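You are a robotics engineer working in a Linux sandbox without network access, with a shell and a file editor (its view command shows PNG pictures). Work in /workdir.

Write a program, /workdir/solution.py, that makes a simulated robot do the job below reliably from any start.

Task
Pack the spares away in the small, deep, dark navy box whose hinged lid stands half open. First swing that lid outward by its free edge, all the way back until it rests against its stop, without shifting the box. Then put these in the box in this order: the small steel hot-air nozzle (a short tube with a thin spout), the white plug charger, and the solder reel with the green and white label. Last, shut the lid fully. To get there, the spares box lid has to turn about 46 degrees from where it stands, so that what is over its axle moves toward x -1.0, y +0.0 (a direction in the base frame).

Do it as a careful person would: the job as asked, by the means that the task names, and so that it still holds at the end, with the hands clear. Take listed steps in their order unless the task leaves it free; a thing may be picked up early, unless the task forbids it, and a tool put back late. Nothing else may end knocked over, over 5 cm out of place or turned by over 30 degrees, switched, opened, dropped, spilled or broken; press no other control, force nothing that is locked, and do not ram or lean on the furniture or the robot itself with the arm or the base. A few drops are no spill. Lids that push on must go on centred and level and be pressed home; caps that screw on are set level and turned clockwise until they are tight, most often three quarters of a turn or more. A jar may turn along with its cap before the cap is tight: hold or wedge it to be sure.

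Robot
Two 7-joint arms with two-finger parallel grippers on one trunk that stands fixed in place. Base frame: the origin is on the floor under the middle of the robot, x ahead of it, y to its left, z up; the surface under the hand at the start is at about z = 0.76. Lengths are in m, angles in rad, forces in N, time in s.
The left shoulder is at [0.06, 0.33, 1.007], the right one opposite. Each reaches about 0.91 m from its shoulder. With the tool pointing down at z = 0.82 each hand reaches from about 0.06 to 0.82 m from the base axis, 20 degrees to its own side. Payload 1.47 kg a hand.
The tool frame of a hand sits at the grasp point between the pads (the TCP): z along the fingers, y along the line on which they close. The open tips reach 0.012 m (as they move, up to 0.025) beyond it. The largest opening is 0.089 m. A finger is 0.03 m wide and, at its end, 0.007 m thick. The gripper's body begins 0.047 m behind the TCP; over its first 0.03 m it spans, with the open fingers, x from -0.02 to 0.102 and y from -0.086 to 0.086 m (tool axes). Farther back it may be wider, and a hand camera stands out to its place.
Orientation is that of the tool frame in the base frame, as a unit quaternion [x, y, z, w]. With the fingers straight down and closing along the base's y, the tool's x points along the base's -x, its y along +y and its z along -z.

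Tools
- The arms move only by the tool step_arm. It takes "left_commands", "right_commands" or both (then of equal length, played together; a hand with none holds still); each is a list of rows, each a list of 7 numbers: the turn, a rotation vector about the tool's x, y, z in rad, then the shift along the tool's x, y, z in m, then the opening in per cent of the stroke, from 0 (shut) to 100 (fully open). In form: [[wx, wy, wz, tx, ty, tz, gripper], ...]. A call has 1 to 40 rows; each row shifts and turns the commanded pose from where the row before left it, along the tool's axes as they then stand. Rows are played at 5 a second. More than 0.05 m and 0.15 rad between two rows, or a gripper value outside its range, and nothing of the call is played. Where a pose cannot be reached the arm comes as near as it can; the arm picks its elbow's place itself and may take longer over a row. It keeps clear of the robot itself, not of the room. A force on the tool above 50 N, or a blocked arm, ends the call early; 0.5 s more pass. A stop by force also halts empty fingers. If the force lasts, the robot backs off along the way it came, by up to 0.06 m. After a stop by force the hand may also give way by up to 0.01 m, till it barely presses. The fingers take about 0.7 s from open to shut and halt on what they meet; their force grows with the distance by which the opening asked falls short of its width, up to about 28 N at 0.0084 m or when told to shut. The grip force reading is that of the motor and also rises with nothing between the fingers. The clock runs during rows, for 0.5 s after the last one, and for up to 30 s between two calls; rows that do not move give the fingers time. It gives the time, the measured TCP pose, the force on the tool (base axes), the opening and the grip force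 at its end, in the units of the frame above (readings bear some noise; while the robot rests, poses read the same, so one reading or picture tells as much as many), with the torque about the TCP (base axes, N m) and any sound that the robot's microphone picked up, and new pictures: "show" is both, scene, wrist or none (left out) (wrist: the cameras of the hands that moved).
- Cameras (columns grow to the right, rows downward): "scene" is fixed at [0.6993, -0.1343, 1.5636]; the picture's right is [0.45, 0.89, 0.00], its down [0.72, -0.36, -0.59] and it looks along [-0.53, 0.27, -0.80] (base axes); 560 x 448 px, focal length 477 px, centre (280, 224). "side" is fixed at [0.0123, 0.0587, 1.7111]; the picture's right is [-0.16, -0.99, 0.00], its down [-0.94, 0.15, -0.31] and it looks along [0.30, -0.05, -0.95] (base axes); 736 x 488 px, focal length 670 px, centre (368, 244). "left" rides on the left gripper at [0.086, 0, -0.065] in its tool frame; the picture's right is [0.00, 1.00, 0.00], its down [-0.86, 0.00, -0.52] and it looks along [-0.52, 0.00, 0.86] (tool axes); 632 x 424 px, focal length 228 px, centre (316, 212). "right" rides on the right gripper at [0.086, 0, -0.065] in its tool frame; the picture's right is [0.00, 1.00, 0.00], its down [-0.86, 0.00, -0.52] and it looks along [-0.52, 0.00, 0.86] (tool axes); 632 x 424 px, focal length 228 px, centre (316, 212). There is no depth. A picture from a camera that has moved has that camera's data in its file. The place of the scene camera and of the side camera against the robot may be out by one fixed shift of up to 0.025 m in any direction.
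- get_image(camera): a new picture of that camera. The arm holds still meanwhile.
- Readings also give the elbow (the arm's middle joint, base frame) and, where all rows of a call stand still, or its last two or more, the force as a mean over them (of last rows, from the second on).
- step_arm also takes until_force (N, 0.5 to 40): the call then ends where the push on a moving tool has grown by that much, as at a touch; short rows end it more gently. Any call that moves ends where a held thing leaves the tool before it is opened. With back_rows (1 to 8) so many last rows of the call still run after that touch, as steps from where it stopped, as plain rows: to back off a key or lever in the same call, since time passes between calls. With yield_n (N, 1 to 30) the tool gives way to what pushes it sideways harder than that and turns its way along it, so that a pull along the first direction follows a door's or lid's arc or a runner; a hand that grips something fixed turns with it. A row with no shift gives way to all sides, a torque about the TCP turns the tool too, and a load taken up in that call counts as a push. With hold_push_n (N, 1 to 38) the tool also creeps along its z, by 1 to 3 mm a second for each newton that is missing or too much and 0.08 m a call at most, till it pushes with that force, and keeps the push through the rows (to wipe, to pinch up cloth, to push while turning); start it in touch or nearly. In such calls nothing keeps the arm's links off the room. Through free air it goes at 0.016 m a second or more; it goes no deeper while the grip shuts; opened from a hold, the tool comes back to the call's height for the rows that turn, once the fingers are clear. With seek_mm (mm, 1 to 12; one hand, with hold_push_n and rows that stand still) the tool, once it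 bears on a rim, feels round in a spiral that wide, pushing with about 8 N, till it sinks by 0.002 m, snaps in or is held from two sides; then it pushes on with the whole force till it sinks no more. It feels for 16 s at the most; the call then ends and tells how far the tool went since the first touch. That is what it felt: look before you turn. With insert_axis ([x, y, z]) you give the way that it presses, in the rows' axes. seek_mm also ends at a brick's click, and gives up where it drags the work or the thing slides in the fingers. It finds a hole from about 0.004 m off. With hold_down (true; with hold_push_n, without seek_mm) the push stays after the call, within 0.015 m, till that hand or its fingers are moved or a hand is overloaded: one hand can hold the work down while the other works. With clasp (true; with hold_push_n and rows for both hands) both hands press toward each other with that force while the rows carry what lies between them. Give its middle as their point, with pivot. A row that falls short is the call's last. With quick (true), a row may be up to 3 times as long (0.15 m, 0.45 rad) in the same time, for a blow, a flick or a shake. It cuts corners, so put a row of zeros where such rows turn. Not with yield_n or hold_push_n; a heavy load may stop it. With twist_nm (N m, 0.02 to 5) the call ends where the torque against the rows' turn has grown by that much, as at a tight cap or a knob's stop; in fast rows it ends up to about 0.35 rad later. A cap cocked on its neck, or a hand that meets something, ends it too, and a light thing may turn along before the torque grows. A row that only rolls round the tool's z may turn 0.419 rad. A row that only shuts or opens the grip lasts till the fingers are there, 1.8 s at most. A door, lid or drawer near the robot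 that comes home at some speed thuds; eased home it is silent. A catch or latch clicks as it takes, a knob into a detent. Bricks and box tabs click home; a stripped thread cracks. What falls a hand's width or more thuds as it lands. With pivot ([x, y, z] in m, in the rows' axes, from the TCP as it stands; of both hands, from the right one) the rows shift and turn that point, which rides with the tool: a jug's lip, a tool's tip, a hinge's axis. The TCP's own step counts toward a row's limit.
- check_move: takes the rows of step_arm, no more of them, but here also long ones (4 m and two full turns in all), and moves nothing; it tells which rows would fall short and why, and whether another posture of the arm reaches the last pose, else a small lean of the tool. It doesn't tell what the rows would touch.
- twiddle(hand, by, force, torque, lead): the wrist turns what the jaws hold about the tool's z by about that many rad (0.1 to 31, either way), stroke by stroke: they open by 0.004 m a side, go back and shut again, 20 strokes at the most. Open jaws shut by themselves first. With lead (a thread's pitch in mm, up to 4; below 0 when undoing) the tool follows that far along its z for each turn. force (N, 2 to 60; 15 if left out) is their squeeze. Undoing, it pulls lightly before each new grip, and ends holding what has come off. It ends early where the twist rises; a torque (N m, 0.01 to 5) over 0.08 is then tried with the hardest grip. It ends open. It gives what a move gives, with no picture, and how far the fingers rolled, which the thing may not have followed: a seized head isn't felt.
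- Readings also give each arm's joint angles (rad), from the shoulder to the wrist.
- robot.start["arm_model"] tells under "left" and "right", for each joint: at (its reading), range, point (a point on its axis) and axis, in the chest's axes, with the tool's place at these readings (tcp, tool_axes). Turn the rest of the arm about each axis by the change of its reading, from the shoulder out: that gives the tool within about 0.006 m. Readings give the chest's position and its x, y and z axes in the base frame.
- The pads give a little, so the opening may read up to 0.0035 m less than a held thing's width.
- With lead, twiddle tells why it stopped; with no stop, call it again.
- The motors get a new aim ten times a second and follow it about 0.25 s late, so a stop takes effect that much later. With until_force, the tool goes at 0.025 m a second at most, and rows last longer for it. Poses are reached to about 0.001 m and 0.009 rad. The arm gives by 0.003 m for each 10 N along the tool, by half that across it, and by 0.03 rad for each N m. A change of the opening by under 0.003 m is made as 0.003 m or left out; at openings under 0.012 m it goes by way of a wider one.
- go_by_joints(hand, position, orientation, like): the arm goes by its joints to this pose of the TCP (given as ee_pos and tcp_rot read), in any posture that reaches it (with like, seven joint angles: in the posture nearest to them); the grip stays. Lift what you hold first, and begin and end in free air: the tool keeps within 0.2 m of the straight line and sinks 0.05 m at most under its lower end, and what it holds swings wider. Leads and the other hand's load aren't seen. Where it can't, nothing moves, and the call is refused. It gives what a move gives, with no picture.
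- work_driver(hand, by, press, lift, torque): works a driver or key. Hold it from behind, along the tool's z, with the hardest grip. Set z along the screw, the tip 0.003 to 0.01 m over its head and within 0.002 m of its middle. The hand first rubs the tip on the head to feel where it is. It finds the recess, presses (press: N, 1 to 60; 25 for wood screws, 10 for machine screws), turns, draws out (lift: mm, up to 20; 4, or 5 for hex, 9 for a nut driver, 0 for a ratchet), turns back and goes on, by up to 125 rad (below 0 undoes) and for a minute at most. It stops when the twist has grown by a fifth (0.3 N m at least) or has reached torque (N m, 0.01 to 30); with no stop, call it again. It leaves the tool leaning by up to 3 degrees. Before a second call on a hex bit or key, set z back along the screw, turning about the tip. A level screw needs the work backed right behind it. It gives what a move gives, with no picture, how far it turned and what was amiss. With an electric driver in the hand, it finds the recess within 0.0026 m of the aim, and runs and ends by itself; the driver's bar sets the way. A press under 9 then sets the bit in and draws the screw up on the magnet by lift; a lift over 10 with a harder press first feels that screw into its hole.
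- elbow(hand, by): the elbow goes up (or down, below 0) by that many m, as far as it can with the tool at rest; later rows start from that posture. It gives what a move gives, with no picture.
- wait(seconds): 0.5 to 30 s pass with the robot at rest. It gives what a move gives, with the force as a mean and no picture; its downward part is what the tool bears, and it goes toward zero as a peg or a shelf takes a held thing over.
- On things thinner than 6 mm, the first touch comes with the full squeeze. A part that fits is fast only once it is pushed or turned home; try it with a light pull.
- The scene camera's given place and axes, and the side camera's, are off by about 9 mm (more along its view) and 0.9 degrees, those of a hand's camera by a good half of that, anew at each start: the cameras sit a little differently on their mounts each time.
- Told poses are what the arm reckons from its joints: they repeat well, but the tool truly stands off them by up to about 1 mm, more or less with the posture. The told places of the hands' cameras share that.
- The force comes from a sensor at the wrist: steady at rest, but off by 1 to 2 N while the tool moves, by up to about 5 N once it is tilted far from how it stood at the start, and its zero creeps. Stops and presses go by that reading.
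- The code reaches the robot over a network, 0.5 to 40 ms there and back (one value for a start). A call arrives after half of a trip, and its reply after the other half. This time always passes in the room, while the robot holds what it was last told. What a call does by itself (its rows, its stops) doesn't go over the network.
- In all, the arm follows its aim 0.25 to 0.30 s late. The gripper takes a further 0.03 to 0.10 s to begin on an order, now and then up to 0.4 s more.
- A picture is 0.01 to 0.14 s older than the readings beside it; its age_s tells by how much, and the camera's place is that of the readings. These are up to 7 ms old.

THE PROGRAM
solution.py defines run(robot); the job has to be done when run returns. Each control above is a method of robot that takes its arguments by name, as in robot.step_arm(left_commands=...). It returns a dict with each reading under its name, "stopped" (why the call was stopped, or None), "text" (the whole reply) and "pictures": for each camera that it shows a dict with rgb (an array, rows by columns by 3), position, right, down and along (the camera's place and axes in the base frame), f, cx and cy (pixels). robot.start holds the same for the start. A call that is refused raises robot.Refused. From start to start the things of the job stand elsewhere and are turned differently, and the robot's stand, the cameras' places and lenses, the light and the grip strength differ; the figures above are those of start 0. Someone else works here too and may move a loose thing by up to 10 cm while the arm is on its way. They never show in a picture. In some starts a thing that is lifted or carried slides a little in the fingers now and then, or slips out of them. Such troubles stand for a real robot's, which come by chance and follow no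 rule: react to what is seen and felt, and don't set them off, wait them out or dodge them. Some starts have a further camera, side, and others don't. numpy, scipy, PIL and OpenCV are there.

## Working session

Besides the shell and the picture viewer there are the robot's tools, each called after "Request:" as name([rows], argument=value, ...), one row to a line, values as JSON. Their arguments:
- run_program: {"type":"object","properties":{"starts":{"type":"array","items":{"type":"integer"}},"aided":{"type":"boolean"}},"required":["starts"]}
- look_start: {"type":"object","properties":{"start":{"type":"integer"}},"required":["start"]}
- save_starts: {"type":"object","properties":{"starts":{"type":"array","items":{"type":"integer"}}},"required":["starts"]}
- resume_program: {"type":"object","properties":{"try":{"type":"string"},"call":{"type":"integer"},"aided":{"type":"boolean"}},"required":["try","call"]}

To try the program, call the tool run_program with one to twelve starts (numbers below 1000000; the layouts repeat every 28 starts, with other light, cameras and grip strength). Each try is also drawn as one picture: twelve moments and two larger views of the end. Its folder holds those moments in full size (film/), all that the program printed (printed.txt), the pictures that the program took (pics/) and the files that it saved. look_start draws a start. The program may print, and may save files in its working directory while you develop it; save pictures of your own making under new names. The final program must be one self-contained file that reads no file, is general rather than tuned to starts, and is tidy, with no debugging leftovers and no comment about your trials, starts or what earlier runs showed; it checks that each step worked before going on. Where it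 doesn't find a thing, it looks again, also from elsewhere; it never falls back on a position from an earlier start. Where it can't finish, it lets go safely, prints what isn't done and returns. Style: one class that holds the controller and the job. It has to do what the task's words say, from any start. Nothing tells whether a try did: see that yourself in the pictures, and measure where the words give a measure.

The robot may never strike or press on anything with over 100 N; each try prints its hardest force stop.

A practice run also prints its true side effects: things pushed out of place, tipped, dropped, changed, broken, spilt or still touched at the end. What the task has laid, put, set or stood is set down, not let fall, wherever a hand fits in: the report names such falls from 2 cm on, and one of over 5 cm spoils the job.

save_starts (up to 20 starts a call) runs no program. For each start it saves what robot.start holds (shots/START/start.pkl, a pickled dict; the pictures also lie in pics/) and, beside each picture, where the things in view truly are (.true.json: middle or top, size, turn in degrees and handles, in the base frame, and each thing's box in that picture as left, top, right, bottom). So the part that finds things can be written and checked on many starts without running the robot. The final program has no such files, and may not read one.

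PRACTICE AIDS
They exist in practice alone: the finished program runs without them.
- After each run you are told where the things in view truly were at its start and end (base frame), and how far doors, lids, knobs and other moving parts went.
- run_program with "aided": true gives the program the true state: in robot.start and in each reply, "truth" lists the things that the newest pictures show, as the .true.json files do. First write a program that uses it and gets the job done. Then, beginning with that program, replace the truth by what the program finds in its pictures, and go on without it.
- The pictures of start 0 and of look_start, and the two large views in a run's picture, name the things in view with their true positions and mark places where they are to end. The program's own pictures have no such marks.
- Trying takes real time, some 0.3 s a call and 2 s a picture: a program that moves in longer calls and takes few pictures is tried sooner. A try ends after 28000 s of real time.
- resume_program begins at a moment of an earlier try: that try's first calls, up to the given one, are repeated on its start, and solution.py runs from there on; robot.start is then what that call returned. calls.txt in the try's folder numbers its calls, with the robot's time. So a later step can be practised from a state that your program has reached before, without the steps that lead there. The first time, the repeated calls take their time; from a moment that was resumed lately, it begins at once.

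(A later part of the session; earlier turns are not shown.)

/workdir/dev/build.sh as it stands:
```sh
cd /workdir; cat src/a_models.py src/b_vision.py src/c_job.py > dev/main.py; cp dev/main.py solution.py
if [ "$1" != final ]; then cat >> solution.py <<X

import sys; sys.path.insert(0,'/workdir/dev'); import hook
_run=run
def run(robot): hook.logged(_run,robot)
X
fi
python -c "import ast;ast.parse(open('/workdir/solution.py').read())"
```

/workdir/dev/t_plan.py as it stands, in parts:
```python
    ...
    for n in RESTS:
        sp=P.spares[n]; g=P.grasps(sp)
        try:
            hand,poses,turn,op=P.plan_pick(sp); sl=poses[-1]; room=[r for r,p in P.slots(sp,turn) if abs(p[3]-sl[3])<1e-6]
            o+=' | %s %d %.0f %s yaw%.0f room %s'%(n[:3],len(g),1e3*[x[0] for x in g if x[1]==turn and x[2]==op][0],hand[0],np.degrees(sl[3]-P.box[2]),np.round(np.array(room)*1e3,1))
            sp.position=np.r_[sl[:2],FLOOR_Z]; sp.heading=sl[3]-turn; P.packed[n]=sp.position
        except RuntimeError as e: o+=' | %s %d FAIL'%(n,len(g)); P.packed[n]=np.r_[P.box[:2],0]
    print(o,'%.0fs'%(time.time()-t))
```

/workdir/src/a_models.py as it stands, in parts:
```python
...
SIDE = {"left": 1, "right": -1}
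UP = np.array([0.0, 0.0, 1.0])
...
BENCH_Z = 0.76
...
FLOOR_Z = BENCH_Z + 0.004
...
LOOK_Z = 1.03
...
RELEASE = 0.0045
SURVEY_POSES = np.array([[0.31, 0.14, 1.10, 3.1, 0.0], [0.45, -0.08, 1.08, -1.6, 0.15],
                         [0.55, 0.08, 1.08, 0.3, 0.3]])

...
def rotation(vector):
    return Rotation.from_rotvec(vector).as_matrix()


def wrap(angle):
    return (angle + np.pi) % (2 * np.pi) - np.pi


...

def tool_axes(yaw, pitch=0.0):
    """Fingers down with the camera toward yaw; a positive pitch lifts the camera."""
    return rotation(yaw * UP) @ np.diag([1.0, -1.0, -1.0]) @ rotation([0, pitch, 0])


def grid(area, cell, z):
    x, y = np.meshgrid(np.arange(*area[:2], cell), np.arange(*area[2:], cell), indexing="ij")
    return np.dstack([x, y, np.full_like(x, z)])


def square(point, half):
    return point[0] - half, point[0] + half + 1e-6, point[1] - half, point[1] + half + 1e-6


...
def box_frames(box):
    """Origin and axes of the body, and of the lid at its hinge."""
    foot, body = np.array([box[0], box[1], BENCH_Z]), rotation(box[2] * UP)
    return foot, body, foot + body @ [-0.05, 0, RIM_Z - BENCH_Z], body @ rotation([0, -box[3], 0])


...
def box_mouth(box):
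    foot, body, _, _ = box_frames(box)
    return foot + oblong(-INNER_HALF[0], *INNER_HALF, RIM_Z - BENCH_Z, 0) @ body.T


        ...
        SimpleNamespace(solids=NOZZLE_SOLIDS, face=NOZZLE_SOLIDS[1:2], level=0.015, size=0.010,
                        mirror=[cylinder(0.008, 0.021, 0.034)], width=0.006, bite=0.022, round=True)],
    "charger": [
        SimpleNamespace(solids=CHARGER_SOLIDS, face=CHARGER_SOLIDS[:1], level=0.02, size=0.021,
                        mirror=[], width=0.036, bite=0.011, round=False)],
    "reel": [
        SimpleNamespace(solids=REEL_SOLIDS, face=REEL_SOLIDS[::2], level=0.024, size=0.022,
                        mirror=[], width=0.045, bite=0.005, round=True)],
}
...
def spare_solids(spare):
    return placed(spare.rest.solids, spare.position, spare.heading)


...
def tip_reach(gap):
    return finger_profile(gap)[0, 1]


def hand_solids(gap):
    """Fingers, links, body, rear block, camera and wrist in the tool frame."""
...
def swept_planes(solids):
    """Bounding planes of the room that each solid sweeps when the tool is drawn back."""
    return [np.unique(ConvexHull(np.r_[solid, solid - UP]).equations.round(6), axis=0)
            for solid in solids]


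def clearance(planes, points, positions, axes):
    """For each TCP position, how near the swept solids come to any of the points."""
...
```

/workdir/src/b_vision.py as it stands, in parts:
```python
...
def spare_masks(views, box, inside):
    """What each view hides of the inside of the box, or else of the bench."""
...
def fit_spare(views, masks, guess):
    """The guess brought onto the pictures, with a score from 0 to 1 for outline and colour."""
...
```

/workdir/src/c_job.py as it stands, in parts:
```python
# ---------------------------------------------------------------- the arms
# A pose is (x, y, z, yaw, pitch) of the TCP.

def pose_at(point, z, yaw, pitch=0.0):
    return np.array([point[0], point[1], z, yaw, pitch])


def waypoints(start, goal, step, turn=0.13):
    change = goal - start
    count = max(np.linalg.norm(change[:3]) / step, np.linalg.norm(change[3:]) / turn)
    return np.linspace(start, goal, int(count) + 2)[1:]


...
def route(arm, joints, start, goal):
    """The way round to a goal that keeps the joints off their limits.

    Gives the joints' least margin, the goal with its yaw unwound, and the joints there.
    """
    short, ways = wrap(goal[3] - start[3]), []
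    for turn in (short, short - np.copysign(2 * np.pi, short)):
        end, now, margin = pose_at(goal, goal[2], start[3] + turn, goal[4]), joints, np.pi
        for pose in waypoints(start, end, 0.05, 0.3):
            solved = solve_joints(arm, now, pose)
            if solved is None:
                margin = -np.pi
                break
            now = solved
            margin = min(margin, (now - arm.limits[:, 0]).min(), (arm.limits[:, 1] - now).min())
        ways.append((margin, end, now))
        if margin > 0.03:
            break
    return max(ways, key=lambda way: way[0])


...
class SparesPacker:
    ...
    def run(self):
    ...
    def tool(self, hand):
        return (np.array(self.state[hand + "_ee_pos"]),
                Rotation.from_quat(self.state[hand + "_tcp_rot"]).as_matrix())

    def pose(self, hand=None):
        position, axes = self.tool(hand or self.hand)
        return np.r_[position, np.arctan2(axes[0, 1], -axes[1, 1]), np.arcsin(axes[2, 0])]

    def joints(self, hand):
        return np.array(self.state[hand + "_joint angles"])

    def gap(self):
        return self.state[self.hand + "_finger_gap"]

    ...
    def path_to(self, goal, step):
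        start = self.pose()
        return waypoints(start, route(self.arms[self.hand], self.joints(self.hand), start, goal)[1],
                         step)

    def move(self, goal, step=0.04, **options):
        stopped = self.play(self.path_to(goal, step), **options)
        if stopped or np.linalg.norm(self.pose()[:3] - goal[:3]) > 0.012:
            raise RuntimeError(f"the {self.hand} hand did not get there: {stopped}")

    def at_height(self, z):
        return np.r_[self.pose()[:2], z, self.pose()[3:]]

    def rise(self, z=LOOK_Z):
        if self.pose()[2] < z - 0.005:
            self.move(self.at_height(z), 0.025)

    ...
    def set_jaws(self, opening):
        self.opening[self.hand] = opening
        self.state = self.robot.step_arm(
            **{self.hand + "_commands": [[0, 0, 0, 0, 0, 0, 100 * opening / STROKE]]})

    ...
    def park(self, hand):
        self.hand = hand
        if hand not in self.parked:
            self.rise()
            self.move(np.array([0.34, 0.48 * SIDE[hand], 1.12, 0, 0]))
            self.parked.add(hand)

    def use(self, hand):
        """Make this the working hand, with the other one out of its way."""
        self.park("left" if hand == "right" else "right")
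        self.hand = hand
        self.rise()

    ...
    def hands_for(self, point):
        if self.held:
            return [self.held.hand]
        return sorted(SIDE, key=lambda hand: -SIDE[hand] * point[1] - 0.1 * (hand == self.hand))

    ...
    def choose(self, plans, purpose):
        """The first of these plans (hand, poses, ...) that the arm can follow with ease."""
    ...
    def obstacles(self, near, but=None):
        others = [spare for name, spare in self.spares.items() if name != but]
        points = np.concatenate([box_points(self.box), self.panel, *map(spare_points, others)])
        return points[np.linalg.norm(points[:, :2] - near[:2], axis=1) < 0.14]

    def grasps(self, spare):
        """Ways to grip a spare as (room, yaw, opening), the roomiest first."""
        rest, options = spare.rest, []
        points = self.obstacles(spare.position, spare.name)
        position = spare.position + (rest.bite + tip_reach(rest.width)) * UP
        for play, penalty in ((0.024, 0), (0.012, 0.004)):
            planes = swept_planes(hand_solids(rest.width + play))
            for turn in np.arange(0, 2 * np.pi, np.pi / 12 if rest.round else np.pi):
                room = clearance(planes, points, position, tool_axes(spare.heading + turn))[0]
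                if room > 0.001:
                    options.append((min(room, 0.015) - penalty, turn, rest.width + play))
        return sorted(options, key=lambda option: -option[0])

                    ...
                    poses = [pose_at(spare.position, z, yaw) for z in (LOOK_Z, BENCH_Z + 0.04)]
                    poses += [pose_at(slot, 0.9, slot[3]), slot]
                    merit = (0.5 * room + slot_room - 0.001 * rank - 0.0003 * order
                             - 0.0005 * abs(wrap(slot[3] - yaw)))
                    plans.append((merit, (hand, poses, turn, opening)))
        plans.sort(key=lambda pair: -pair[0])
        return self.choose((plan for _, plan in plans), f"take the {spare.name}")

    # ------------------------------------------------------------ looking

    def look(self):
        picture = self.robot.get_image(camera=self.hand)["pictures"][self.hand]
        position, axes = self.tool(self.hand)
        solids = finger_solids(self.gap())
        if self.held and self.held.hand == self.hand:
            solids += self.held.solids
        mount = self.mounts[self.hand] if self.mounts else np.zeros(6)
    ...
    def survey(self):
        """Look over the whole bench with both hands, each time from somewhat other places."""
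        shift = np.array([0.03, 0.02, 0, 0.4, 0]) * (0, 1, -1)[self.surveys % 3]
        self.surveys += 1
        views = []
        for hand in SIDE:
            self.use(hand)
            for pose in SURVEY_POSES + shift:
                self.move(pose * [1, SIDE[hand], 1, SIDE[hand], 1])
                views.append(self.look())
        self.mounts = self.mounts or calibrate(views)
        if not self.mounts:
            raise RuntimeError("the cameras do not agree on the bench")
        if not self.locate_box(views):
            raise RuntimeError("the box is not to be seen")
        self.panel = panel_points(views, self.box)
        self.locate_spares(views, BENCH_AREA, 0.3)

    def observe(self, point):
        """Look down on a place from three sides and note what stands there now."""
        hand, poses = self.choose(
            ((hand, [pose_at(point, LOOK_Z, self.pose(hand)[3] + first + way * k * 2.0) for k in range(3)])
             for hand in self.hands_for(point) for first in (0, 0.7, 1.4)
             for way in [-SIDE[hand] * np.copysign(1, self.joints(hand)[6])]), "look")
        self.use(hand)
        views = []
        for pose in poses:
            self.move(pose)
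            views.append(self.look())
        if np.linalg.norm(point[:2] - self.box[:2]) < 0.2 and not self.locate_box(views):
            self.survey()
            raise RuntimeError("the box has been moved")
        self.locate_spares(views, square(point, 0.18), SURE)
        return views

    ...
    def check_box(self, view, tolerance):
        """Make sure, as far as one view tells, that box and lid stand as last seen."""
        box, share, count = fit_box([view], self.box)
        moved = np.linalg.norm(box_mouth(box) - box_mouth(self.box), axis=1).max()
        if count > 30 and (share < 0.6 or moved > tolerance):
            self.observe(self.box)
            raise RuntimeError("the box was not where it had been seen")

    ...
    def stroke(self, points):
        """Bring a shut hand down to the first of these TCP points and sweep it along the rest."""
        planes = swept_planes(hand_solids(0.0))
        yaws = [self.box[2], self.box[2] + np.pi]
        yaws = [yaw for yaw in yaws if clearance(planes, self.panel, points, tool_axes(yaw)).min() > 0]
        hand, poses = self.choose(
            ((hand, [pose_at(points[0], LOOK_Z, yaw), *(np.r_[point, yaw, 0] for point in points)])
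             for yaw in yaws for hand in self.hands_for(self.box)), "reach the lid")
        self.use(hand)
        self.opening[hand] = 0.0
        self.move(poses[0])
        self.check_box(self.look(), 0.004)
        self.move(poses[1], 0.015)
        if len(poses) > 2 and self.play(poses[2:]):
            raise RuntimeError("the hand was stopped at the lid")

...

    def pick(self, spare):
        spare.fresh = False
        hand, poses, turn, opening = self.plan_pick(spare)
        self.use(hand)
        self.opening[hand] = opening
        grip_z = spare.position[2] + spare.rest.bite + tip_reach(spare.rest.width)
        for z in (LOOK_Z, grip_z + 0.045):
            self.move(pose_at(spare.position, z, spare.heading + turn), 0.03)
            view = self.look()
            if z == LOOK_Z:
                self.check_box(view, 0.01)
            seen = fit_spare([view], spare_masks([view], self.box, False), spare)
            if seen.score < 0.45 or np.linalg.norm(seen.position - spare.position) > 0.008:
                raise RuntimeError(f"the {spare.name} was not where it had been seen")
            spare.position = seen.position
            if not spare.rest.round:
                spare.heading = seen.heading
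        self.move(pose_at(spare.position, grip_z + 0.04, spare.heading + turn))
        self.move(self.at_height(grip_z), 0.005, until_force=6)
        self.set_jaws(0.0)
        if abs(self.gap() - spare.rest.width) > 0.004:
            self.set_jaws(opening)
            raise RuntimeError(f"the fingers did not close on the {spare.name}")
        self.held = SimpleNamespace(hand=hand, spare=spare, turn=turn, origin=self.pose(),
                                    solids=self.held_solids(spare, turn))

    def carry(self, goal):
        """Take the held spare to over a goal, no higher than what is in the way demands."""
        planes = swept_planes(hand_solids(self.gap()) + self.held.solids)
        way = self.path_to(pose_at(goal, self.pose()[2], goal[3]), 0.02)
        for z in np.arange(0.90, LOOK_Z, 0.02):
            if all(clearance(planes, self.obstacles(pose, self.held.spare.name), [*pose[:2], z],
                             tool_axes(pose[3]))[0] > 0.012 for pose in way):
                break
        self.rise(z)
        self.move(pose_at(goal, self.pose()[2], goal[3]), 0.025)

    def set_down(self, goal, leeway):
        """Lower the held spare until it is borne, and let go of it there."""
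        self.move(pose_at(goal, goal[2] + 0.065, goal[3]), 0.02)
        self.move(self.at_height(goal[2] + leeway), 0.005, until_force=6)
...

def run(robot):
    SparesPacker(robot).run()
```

```bash
cd /workdir/src; python - <<'E'
import re
s=open('a_models.py').read()
s=s.replace('''def tool_axes(yaw, pitch=0.0):
    """Fingers down with the camera toward yaw; a positive pitch lifts the camera."""
    return rotation(yaw * UP) @ np.diag([1.0, -1.0, -1.0]) @ rotation([0, pitch, 0])
''','''def tool_axes(yaw, pitch=0.0, roll=0.0):
    """Fingers down with the camera toward yaw; a positive pitch lifts the camera."""
    return Rotation.from_euler("ZYX", [yaw, -pitch, np.pi + roll]).as_matrix()
''')
s=s.replace("[[0.31, 0.14, 1.10, 3.1, 0.0], [0.45, -0.08, 1.08, -1.6, 0.15],\n                         [0.55, 0.08, 1.08, 0.3, 0.3]]","[[0.31, 0.14, 1.10, 3.1, 0, 0], [0.45, -0.08, 1.08, -1.6, 0.15, 0],\n                         [0.55, 0.08, 1.08, 0.3, 0.3, 0]]")
s=s.replace("bite=0.022, round","bite=0.0225, offset=0.005, round").replace("bite=0.011, round","bite=0.011, offset=-0.005, round").replace("bite=0.005, round","bite=0.005, offset=-0.003, round")
open('a_models.py','w').write(s)
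s=open('c_job.py').read()
def between(a,b,new):
    global s
    i=s.index(a); j=s.index(b,i); s=s[:i]+new+s[j:]
between("# A pose is","def waypoints",'''# A pose is (x, y, z, yaw, pitch, roll) of the TCP.

def upright(point, z, yaw):
    return np.array([point[0], point[1], z, yaw, 0.0, 0.0])


def slid_to(pose, z):
    """The pose moved along its fingers to the height z."""
    fingers = tool_axes(*pose[3:])[:, 2]
    return np.r_[pose[:3] + fingers * (z - pose[2]) / fingers[2], pose[3:]]


def grip_pose(spare, turn, pitch, roll):
    """Where the hand, turned and leaning so, holds the spare with its tips off the ground."""
    rest, axes = spare.rest, tool_axes(spare.heading + turn, pitch, roll)
    dip = 0.015 * abs(np.sin(pitch)) + (rest.width / 2 + 0.01) * abs(np.sin(roll))
    tips = spare.position + max(rest.bite, dip + 0.0025) * UP
    return np.r_[tips - axes @ [rest.offset, 0, tip_reach(rest.width)],
                 spare.heading + turn, pitch, roll]


def held_solids(spare, turn, pitch):
    """The spare in the tool frame. Closing jaws roll it into line with themselves."""
    pose = grip_pose(spare, turn, pitch, 0.0)
    return [(solid - pose[:3]) @ tool_axes(*pose[3:]) for solid in spare_solids(spare)]


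''')
s=s.replace("end, now, margin = pose_at(goal, goal[2], start[3] + turn, goal[4]), joints, np.pi","end, now, margin = np.r_[goal[:3], start[3] + turn, goal[4:]], joints, np.pi")
between("    def pose(self","    def joints",'''    def pose(self, hand=None):
        position, axes = self.tool(hand or self.hand)
        yaw, pitch, roll = Rotation.from_matrix(axes).as_euler("ZYX")
        return np.r_[position, yaw, -pitch, wrap(roll - np.pi)]

''')
s=s.replace("            self.move(self.at_height(z), 0.025)","            self.move(slid_to(self.pose(), z), 0.025)")
s=s.replace("np.array([0.34, 0.48 * SIDE[hand], 1.12, 0, 0])","upright((0.34, 0.48 * SIDE[hand]), 1.12, 0.0)")
between("    def grasps(","    # ------------------------------------------------------------ looking",'''    def grips(self, spare):
        """Ways to grip a spare, each with a merit for room to spare and little lean."""
        rest, grips = spare.rest, []
        points = self.obstacles(spare.position, spare.name)
        leans = np.radians([0, -10, 10, -20, 20, -30, 30])
        for play in (0.024, 0.010):
            planes = swept_planes(hand_solids(rest.width + play))
            for turn, pitch, roll in itertools.product(
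                    np.arange(0, 2 * np.pi, np.pi / 12 if rest.round else np.pi), leans,
                    [0.0] if rest.round else np.radians([0, -8, 8, -16, 16])):
                pose = grip_pose(spare, turn, pitch, roll)
                axes = tool_axes(*pose[3:])
                room = clearance(planes, points, pose[:3], axes)[0]
                if room > 0.001 and (pose[:3] + axes @ [0.102, 0, -0.047])[2] > BENCH_Z + 0.015:
                    merit = (min(room, 0.008) + 0.1 * min(room, 0.02) + 0.15 * play
                             - 0.012 * abs(pitch) - 0.016 * abs(roll))
                    grips.append(SimpleNamespace(merit=merit, room=room, angles=(turn, pitch, roll),
                                                 opening=rest.width + play))
        return sorted(grips, key=lambda grip: -grip.merit)

    def slots(self, spare, solids):
        """Poses at which a spare held so would stand in the box as (room, pose), the best first.

        The nozzle goes to a front corner, the charger to the middle and the reel on the charger.
        """
        foot, body, _, _ = box_frames(self.box)
        support, wishes, pull, enough = FLOOR_Z, [foot], 0.02, 0.008
        if spare.name == "nozzle":
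            wishes, pull, enough = box_mouth(self.box)[[2, 5]], 0.2, 0.0035
        elif spare.name == "reel":
            support, wishes, pull = FLOOR_Z + 0.024, [self.packed["charger"]], 0.8
        z = support + np.concatenate(solids)[:, 2].max()
        planes = swept_planes(hand_solids(spare.rest.width + RELEASE) + solids)
        points = self.obstacles(foot, spare.name)
        points = points[points[:, 2] > support + 0.002]
        options = []
        for yaw in self.box[2] + np.radians(np.arange(-110, 111, 10)):
            best, axes = np.zeros(2), tool_axes(yaw)
            for half, cell in ((0.03, 0.006), (0.0045, 0.0015)):
                local = grid(square(best, half), cell, z - BENCH_Z).reshape(-1, 3)
                spots = foot + local @ body.T
                room = clearance(planes, points, spots, axes)
                middles = spots + axes @ solids[0].mean(0)
                astray = np.linalg.norm((middles[:, None] - wishes)[..., :2], axis=2).min(1)
                merit = np.minimum(room, enough) - pull * astray
                k = merit.argmax()
                best = local[k]
            if room[k] > -0.001:
                options.append((merit[k], room[k], upright(spots[k], z, yaw)))
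        return [option[1:] for option in sorted(options, key=lambda option: -option[0])]

    def plan_pick(self, spare):
        """A hand and a grip with room both where the spare lies and in the box."""
        hands, slots, plans = self.hands_for((spare.position[:2] + self.box[:2]) / 2), {}, []
        for grip in self.grips(spare)[:24 if spare.rest.round else 8]:
            turn, pitch, _ = grip.angles
            hold = (0.0 if spare.rest.round else turn, pitch)
            if hold not in slots:
                slots[hold] = self.slots(spare, held_solids(spare, *hold))[:3]
            pose = grip_pose(spare, *grip.angles)
            for (rank, hand), (order, (room, slot)) in itertools.product(enumerate(hands),
                                                                         enumerate(slots[hold])):
                merit = (grip.merit + 1.5 * min(room, 0.004) - 0.0005 * (rank + order)
                         - 0.0003 * abs(wrap(slot[3] - pose[3])))
                poses = [slid_to(pose, LOOK_Z), pose, slid_to(slot, 0.9), slot]
                plans.append((merit, (hand, poses, grip)))
        plans.sort(key=lambda pair: -pair[0])
        return self.choose((plan for _, plan in plans), f"take the {spare.name}")

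''')
s=s.replace("np.array([0.03, 0.02, 0, 0.4, 0])","np.array([0.03, 0.02, 0, 0.4, 0, 0])").replace("[1, SIDE[hand], 1, SIDE[hand], 1]","[1, SIDE[hand], 1, SIDE[hand], 1, 1]")
s=s.replace("pose_at(point, LOOK_Z, self.pose","upright(point, LOOK_Z, self.pose").replace("[pose_at(points[0], LOOK_Z, yaw), *(np.r_[point, yaw, 0] for point in points)]","[upright(points[0], LOOK_Z, yaw), *(np.r_[point, yaw, 0, 0] for point in points)]")
between("    def pick(self","def run(robot)",'''    def pick(self, spare):
        spare.fresh = False
        hand, _, grip = self.plan_pick(spare)
        self.use(hand)
        self.opening[hand] = grip.opening
        views = []
        for z in (LOOK_Z, grip_pose(spare, *grip.angles)[2] + 0.045):
            self.move(slid_to(grip_pose(spare, *grip.angles), z), 0.03)
            views.append(self.look())
            self.check_box(views[-1], 0.01)
            seen = fit_spare(views[-1:], spare_masks(views[-1:], self.box, False), spare)
            if seen.score < 0.45 or np.linalg.norm(seen.position - spare.position) > 0.008:
                raise RuntimeError(f"the {spare.name} was not where it had been seen")
        seen = fit_spare(views, spare_masks(views, self.box, False), spare)
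        spare.position, spare.heading = seen.position, seen.heading
        pose = grip_pose(spare, *grip.angles)
        self.move(slid_to(pose, pose[2] + 0.04))
        self.move(pose, 0.005, until_force=6)
        self.set_jaws(0.0)
        if abs(self.gap() - spare.rest.width) > 0.004:
            self.set_jaws(grip.opening)
            raise RuntimeError(f"the fingers did not close on the {spare.name}")
        self.held = SimpleNamespace(hand=hand, spare=spare, turn=grip.angles[0], origin=pose,
                                    solids=held_solids(spare, *grip.angles[:2]))

    def carry(self, goal):
        """Take the held spare to over a goal, no higher than what is in the way demands."""
        planes = swept_planes(hand_solids(self.gap()) + self.held.solids)
        for z in np.arange(max(0.90, self.pose()[2]), LOOK_Z + 0.02, 0.02):
            start = slid_to(self.pose(), z)
            end = route(self.arms[self.hand], self.joints(self.hand), start, slid_to(goal, z))[1]
            if all(clearance(planes, self.obstacles(pose, self.held.spare.name), pose[:3],
                             tool_axes(*pose[3:]))[0] > 0.008 for pose in waypoints(start, end, 0.02)):
                break
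        self.rise(z)
        self.move(slid_to(goal, z), 0.025)

    def set_down(self, goal):
        """Lower the held spare until it is borne, and let go of it there."""
        self.move(slid_to(goal, goal[2] + 0.022), 0.005, until_force=6)
        for force in (2.5, 5):
            borne = self.play(self.path_to(slid_to(goal, goal[2] - 0.004), 0.003), until_force=force)
            if not borne or self.pose()[2] < goal[2] + 0.003:
                break
        spare, self.held = self.held.spare, None
        self.set_jaws(max(self.gap() + RELEASE, 0.012))
        self.move(slid_to(goal, goal[2] + 0.07), 0.01)
        self.rise()

    def put_in_box(self):
        held, spare = self.held, self.held.spare
        self.hand = held.hand
        plans = ((held.hand, [slid_to(slot, 0.9), slot]) for _, slot in self.slots(spare, held.solids))
        slot = self.choose(plans, f"put the {spare.name} in the box")[1][1]
        self.carry(slot)
        self.check_box(self.look(), 0.004)
        self.set_down(slot)
        middle = slot[:3] + tool_axes(slot[3]) @ held.solids[0].mean(0)
        spare.position, spare.heading = np.r_[middle[:2], FLOOR_Z], slot[3] - held.turn

    def put_back(self):
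        """Set whatever is still held down where it was taken from."""
        if self.held:
            self.hand = self.held.hand
            self.carry(self.held.origin)
            self.set_down(self.held.origin)


''')
open('c_job.py','w').write(s)
E
sh ../dev/build.sh; cd ../dev; python - <<'E'
s=open('t_plan.py').read()
i=s.index("        sp=P.spares[n]; g")
s=s[:i]+'''        sp=P.spares[n]
        try:
            hand,poses,g=P.plan_pick(sp); sl=poses[-1]; H=held_solids(sp,*g.angles[:2]); room=[r for r,p in P.slots(sp,H) if abs(p[3]-sl[3])<1e-6]
            o+=' | %s %s r%.0f p%.0f r%.0f o%.0f > y%.0f %.1f'%(n[:3],hand[0],1e3*g.room,*np.degrees(g.angles[1:]),(g.opening-sp.rest.width)*1e3,np.degrees(sl[3]-P.box[2]),room[0]*1e3)
            m=sl[:3]+tool_axes(sl[3])@H[0].mean(0); sp.position=np.r_[m[:2],FLOOR_Z]; sp.heading=sl[3]-g.angles[0]; P.packed[n]=sp.position
        except RuntimeError as e: o+=' | %s FAIL'%(n); P.packed[n]=np.r_[P.box[:2],0]
    print(o,'%.0fs'%(time.time()-t))
'''
open('t_plan.py','w').write(s)
E
python t_plan.py
```

```text
0 | noz l r9 p0 r0 o24 > y90 3.6 | cha l r11 p0 r16 o24 > y40 4.1 | ree r r1000 p0 r0 o24 > y30 7.6 2s
1 | noz l r8 p-20 r0 o24 > y-40 3.3 | cha l r9 p-20 r0 o24 > y-40 5.1 | ree l r23 p0 r0 o24 > y-30 7.6 2s
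2 | noz l r31 p0 r0 o24 > y-90 3.6 | cha l r20 p-10 r0 o24 > y-40 4.1 | ree l r48 p0 r0 o24 > y-30 7.6 2s
3 | noz l r13 p-10 r0 o24 > y90 3.8 | cha l r10 p-10 r8 o24 > y40 3.9 | ree r r38 p0 r0 o24 > y40 4.6 2s
4 | noz l r37 p0 r0 o24 > y90 3.7 | cha l r7 p0 r16 o10 > y40 4.1 | ree l r1000 p0 r0 o24 > y30 7.6 1s
5 | noz l r20 p0 r0 o24 > y90 3.6 | cha r r1000 p0 r0 o24 > y40 4.1 | ree r r43 p0 r0 o24 > y30 7.6 2s
6 | noz l r1000 p0 r0 o24 > y90 3.6 | cha l r1000 p0 r0 o24 > y40 4.1 | ree l r14 p-10 r0 o24 > y30 6.9 2s
7 | noz r r50 p0 r0 o24 > y-90 3.7 | cha l r26 p0 r0 o24 > y-40 4.1 | ree l r60 p0 r0 o24 > y-30 7.6 2s
8 | noz l r8 p0 r0 o24 > y90 3.6 | cha l r54 p0 r0 o24 > y40 4.1 | ree r r1000 p0 r0 o24 > y30 7.6 2s
9 | noz l r38 p0 r0 o24 > y90 3.7 | cha r r1000 p0 r0 o24 > y40 4.1 | ree r r20 p-20 r0 o24 > y0 7.1 2s
10 | noz r r1000 p0 r0 o24 > y-90 3.6 | cha l r1000 p0 r0 o24 > y-40 4.1 | ree r r20 p0 r0 o24 > y-30 7.6 2s
11 | noz r r1000 p0 r0 o24 > y90 3.6 | cha l r15 p0 r-8 o24 > y40 4.1 | ree r r21 p0 r0 o24 > y30 7.6 2s
12 | noz l r52 p0 r0 o24 > y90 3.6 | cha l r20 p0 r0 o24 > y40 4.1 | ree l r1000 p0 r0 o24 > y30 7.6 1s
13 | noz l r1000 p0 r0 o24 > y-90 3.7 | cha l r20 p0 r0 o24 > y-40 4.1 | ree r r1000 p0 r0 o24 > y-30 7.6 1s
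14 | noz l r1000 p0 r0 o24 > y-90 3.6 | cha l r48 p0 r0 o24 > y-40 4.1 | ree r r12 p-10 r0 o24 > y-30 6.9 2s
15 | noz l r14 p-10 r0 o24 > y-90 3.8 | cha l r61 p0 r0 o24 > y-40 4.1 | ree l r9 p-10 r0 o24 > y-30 6.9 3s
16 | noz l r70 p0 r0 o24 > y-90 3.7 | cha l r44 p0 r0 o24 > y40 2.8 | ree l r1000 p0 r0 o24 > y30 3.2 2s
17 | noz l r49 p0 r0 o24 > y90 3.6 | cha l r54 p0 r0 o24 > y40 4.1 | ree r r14 p0 r0 o24 > y30 7.6 2s
18 | noz r r8 p10 r0 o24 > y0 3.4 | cha r r1000 p0 r0 o24 > y40 4.1 | ree r r1000 p0 r0 o24 > y0 7.1 3s
19 | noz l r12 p-20 r0 o24 > y40 3.3 | cha l r37 p10 r0 o24 > y-40 4.4 | ree r r31 p0 r0 o24 > y0 5.6 3s
20 | noz l r1000 p0 r0 o24 > y-90 3.7 | cha l r1000 p0 r0 o24 > y-40 4.1 | ree r r23 p0 r0 o24 > y-30 7.6 2s
21 | noz l r20 p0 r0 o24 > y90 3.7 | cha l r1000 p0 r0 o24 > y40 4.1 | ree r r1000 p0 r0 o24 > y30 7.6 2s
22 | noz l r11 p0 r0 o24 > y90 3.6 | cha l r11 p0 r0 o24 > y40 4.1 | ree l r1000 p0 r0 o24 > y30 7.6 2s
23 | noz l r22 p0 r0 o24 > y90 3.6 | cha r r1000 p0 r0 o24 > y40 4.1 | ree l r1000 p0 r0 o24 > y30 7.6 2s
24 | noz l r20 p0 r0 o24 > y-90 3.6 | cha l r15 p0 r0 o24 > y-40 4.1 | ree r r1000 p0 r0 o24 > y-30 7.6 2s
25 | noz l r22 p0 r0 o24 > y90 3.7 | cha l r61 p0 r0 o24 > y40 4.1 | ree r r32 p0 r0 o24 > y30 7.6 2s
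26 | noz l r15 p0 r0 o24 > y-90 3.7 | cha l r36 p0 r0 o24 > y-40 4.1 | ree l r1000 p0 r0 o24 > y-30 7.6 2s
27 | noz r r42 p0 r0 o24 > y90 3.6 | cha r r14 p-10 r8 o24 > y40 4.1 | ree r r82 p0 r0 o24 > y30 7.6 2s
```

```bash
cd /workdir; ls; wc -l src/*; cat dev/build.sh
```

```text
dev
pics
runs
shots
solution.py
src
start0
  215 src/a_models.py
  356 src/b_vision.py
  579 src/c_job.py
 1150 total
cd /workdir; cat src/a_models.py src/b_vision.py src/c_job.py > dev/main.py; cp dev/main.py solution.py
if [ "$1" != final ]; then cat >> solution.py <<X

import sys; sys.path.insert(0,'/workdir/dev'); import hook
_run=run
def run(robot): hook.logged(_run,robot)
X
fi
python -c "import ast;ast.parse(open('/workdir/solution.py').read())"
```

```bash
cd /workdir; cat src/a_models.py
```

```text
"""Pack the hot-air nozzle, the plug charger and the solder reel into the navy spares box.

Everything is found with the two hand cameras. Their mounts are first calibrated against the
grain of the bench; then the outlines of simple solid models are fitted to the pictures. The
box is too light to be felt, so each move near it is planned for clearance beforehand and
checked by sight afterwards. Lengths are in m, angles in rad and forces in N.
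"""
import itertools
from types import SimpleNamespace

import cv2
import numpy as np
from scipy import ndimage
from scipy.optimize import least_squares
from scipy.spatial import ConvexHull
from scipy.spatial.transform import Rotation

SIDE = {"left": 1, "right": -1}
UP = np.array([0.0, 0.0, 1.0])
STROKE = 0.089

BENCH_Z = 0.76
BENCH_AREA = (0.14, 0.88, -0.42, 0.38)
FLOOR_Z = BENCH_Z + 0.004
RIM_Z = BENCH_Z + 0.074
LOOK_Z = 1.03

INNER_HALF = np.array([0.047, 0.0525])
LID_THICKNESS = 0.0065
TAB_RADIUS = 0.108
LID_STOP = np.radians(100)

ATTEMPTS = 8
SURE = 0.65
RELEASE = 0.0045
SURVEY_POSES = np.array([[0.31, 0.14, 1.10, 3.1, 0, 0], [0.45, -0.08, 1.08, -1.6, 0.15, 0],
                         [0.55, 0.08, 1.08, 0.3, 0.3, 0]])


# ---------------------------------------------------------------- solids
# A solid is convex and given by its corners: a lower ring followed by an upper one.

def rotation(vector):
    return Rotation.from_rotvec(vector).as_matrix()


def wrap(angle):
    return (angle + np.pi) % (2 * np.pi) - np.pi


def direction(heading):
    return np.array([np.cos(heading), np.sin(heading), 0.0])


def tool_axes(yaw, pitch=0.0, roll=0.0):
    """Fingers down with the camera toward yaw; a positive pitch lifts the camera."""
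    return Rotation.from_euler("ZYX", [yaw, -pitch, np.pi + roll]).as_matrix()


def grid(area, cell, z):
    x, y = np.meshgrid(np.arange(*area[:2], cell), np.arange(*area[2:], cell), indexing="ij")
    return np.dstack([x, y, np.full_like(x, z)])


def square(point, half):
    return point[0] - half, point[0] + half + 1e-6, point[1] - half, point[1] + half + 1e-6


def oblong(x0, x1, half, z, chamfer=0.002):
    side = [(x0, half - chamfer), (x0 + chamfer, half), (x1 - chamfer, half), (x1, half - chamfer)]
    return np.array([(x, y, z) for x, y in side] + [(x, -y, z) for x, y in side[::-1]])


def circle(radius, z):
    return np.array([radius * direction(a) + z * UP for a in np.arange(16) * np.pi / 8])


def slab(x0, x1, half, z0, z1, chamfer=0.002):
    return np.r_[oblong(x0, x1, half, z0, chamfer), oblong(x0, x1, half, z1, chamfer)]


def cylinder(radius, z0, z1):
    return np.r_[circle(radius, z0), circle(radius, z1)]


def along_ring(ring, spacing=0.004):
    return np.concatenate([np.linspace(a, b, int(np.linalg.norm(b - a) / spacing) + 1, False)
                           for a, b in zip(ring, np.roll(ring, -1, axis=0))])


# ---------------------------------------------------------------- the box
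# A box is (x, y, heading of its front, angle of its lid).

def box_frames(box):
    """Origin and axes of the body, and of the lid at its hinge."""
    foot, body = np.array([box[0], box[1], BENCH_Z]), rotation(box[2] * UP)
    return foot, body, foot + body @ [-0.05, 0, RIM_Z - BENCH_Z], body @ rotation([0, -box[3], 0])


def box_solids(box):
    """Body, lid and tab."""
    foot, body, hinge, lid = box_frames(box)
    walls = np.r_[oblong(-0.0477, 0.0477, 0.0531, 0), oblong(-0.0493, 0.0493, 0.0547, 0.073)]
    return [foot + walls @ body.T,
            hinge + slab(0.0012, 0.0992, 0.0542, 0.0014, 0.0061) @ lid.T,
            hinge + slab(0.0992, 0.1066, 0.0146, 0.0013, 0.0048, 0) @ lid.T]


def box_mouth(box):
    foot, body, _, _ = box_frames(box)
    return foot + oblong(-INNER_HALF[0], *INNER_HALF, RIM_Z - BENCH_Z, 0) @ body.T


def box_points(box):
    """Points of the rim and the lid that a hand coming from above can meet."""
    _, _, hinge, lid = box_frames(box)
    body, cover, tab = box_solids(box)
    face = hinge + grid((0.004, 0.1, -0.054, 0.055), 0.009, 0).reshape(-1, 3) @ lid.T
    rings = (box_mouth(box), body[8:], cover[:8], cover[8:], tab[:8])
    return np.concatenate([face, *map(along_ring, rings)])


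# ---------------------------------------------------------------- the spares
# A rest is a way in which a spare can lie, with its origin under the place to grip.
#   solids: its shape            face: the solids that look pale from above
#   level: the face's height     size: about the face's radius
#   width: the jaws' gap on it   bite: how high the finger tips hold it
#   round: whether any yaw of the hand will do; otherwise the jaws close along its y

NOZZLE_SOLIDS = [cylinder(0.011, 0, 0.012), np.r_[circle(0.011, 0.012), circle(0.003, 0.021)],
                 cylinder(0.003, 0.021, 0.034)]
CHARGER_SOLIDS = [slab(-0.0215, 0.0215, 0.0175, 0, 0.0235, 0.003),
                  slab(0.022, 0.041, 0.0115, 0.010, 0.014, 0)]
REEL_SOLIDS = [cylinder(0.0225, 0, 0.002), cylinder(0.015, 0.002, 0.022),
               cylinder(0.0225, 0.022, 0.024)]

RESTS = {
    "nozzle": [
        SimpleNamespace(solids=NOZZLE_SOLIDS, face=NOZZLE_SOLIDS[1:2], level=0.015, size=0.010,
                        mirror=[cylinder(0.008, 0.021, 0.034)], width=0.006, bite=0.0225, offset=0.005, round=True)],
    "charger": [
        SimpleNamespace(solids=CHARGER_SOLIDS, face=CHARGER_SOLIDS[:1], level=0.02, size=0.021,
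                        mirror=[], width=0.036, bite=0.011, offset=-0.005, round=False)],
    "reel": [
        SimpleNamespace(solids=REEL_SOLIDS, face=REEL_SOLIDS[::2], level=0.024, size=0.022,
                        mirror=[], width=0.045, bite=0.005, offset=-0.003, round=True)],
}


def placed(solids, position, heading):
    return [position + solid @ rotation(heading * UP).T for solid in solids]


def spare_solids(spare):
    return placed(spare.rest.solids, spare.position, spare.heading)


def spare_points(spare):
    return np.concatenate([along_ring(ring) for solid in spare_solids(spare)
                           for ring in np.split(solid, 2)])


# ---------------------------------------------------------------- the hand

def finger_profile(gap):
    """A finger's outer side as (y, z) in the tool frame, from the tip to the knuckle."""
    swing = np.arcsin((gap / 2 - 0.009) / 0.055)
    tip = 0.055 * np.cos(swing) - 0.030
    steps = ((0, 0), (0.007, 0), (0.013, 0.009), (0.013, 0.041), (0.029, 0.0565))
    knuckle = (0.035 + 0.056 * np.sin(swing + 0.47), -0.091 + 0.056 * np.cos(swing + 0.47))
    return np.array([(gap / 2 + y, tip - z) for y, z in steps] + [knuckle])


def tip_reach(gap):
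    return finger_profile(gap)[0, 1]


def hand_solids(gap):
    """Fingers, links, body, rear block, camera and wrist in the tool frame."""
    def across(profile, half):
        return np.array([(x, s * y, z) for y, z in profile for x in (-half, half) for s in (1, -1)])

    profile = finger_profile(gap)
    return [across(profile[:4], 0.015), across(profile[3:5], 0.012), across(profile[4:], 0.007),
            oblong(-0.018, 0.018, 0.053, -0.047, 0), oblong(-0.056, 0, 0.016, -0.078, 0),
            oblong(0, 0.102, 0.025, -0.047, 0), circle(0.04, -0.075)]


def finger_solids(gap):
    """Each finger and its links on their own, as they stand in the hand camera's way."""
    profile = finger_profile(gap)
    root = (gap / 2, profile[3, 1])
    return [np.array([(x, s * y, z) for y, z in part for x in (-0.016, 0.016)])
            for part in ([*profile[:4], root], [*profile[3:], root, (0.01, -0.06)])
            for s in (1, -1)]


def swept_planes(solids):
    """Bounding planes of the room that each solid sweeps when the tool is drawn back."""
    return [np.unique(ConvexHull(np.r_[solid, solid - UP]).equations.round(6), axis=0)
            for solid in solids]


def clearance(planes, points, positions, axes):
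    """For each TCP position, how near the swept solids come to any of the points."""
    points = (points @ axes).astype(np.float32)
    positions = (np.reshape(positions, (-1, 3)) @ axes).astype(np.float32)
    least = np.full(len(positions), 1.0, np.float32)
    for faces in planes:
        outside = np.full((len(positions), len(points)), -1.0, np.float32)
        for face in faces.astype(np.float32):
            np.maximum(outside, points @ face[:3] + (face[3] - positions @ face[:3])[:, None], outside)
        least = np.minimum(least, outside.min(1, initial=1.0))
    return least
```

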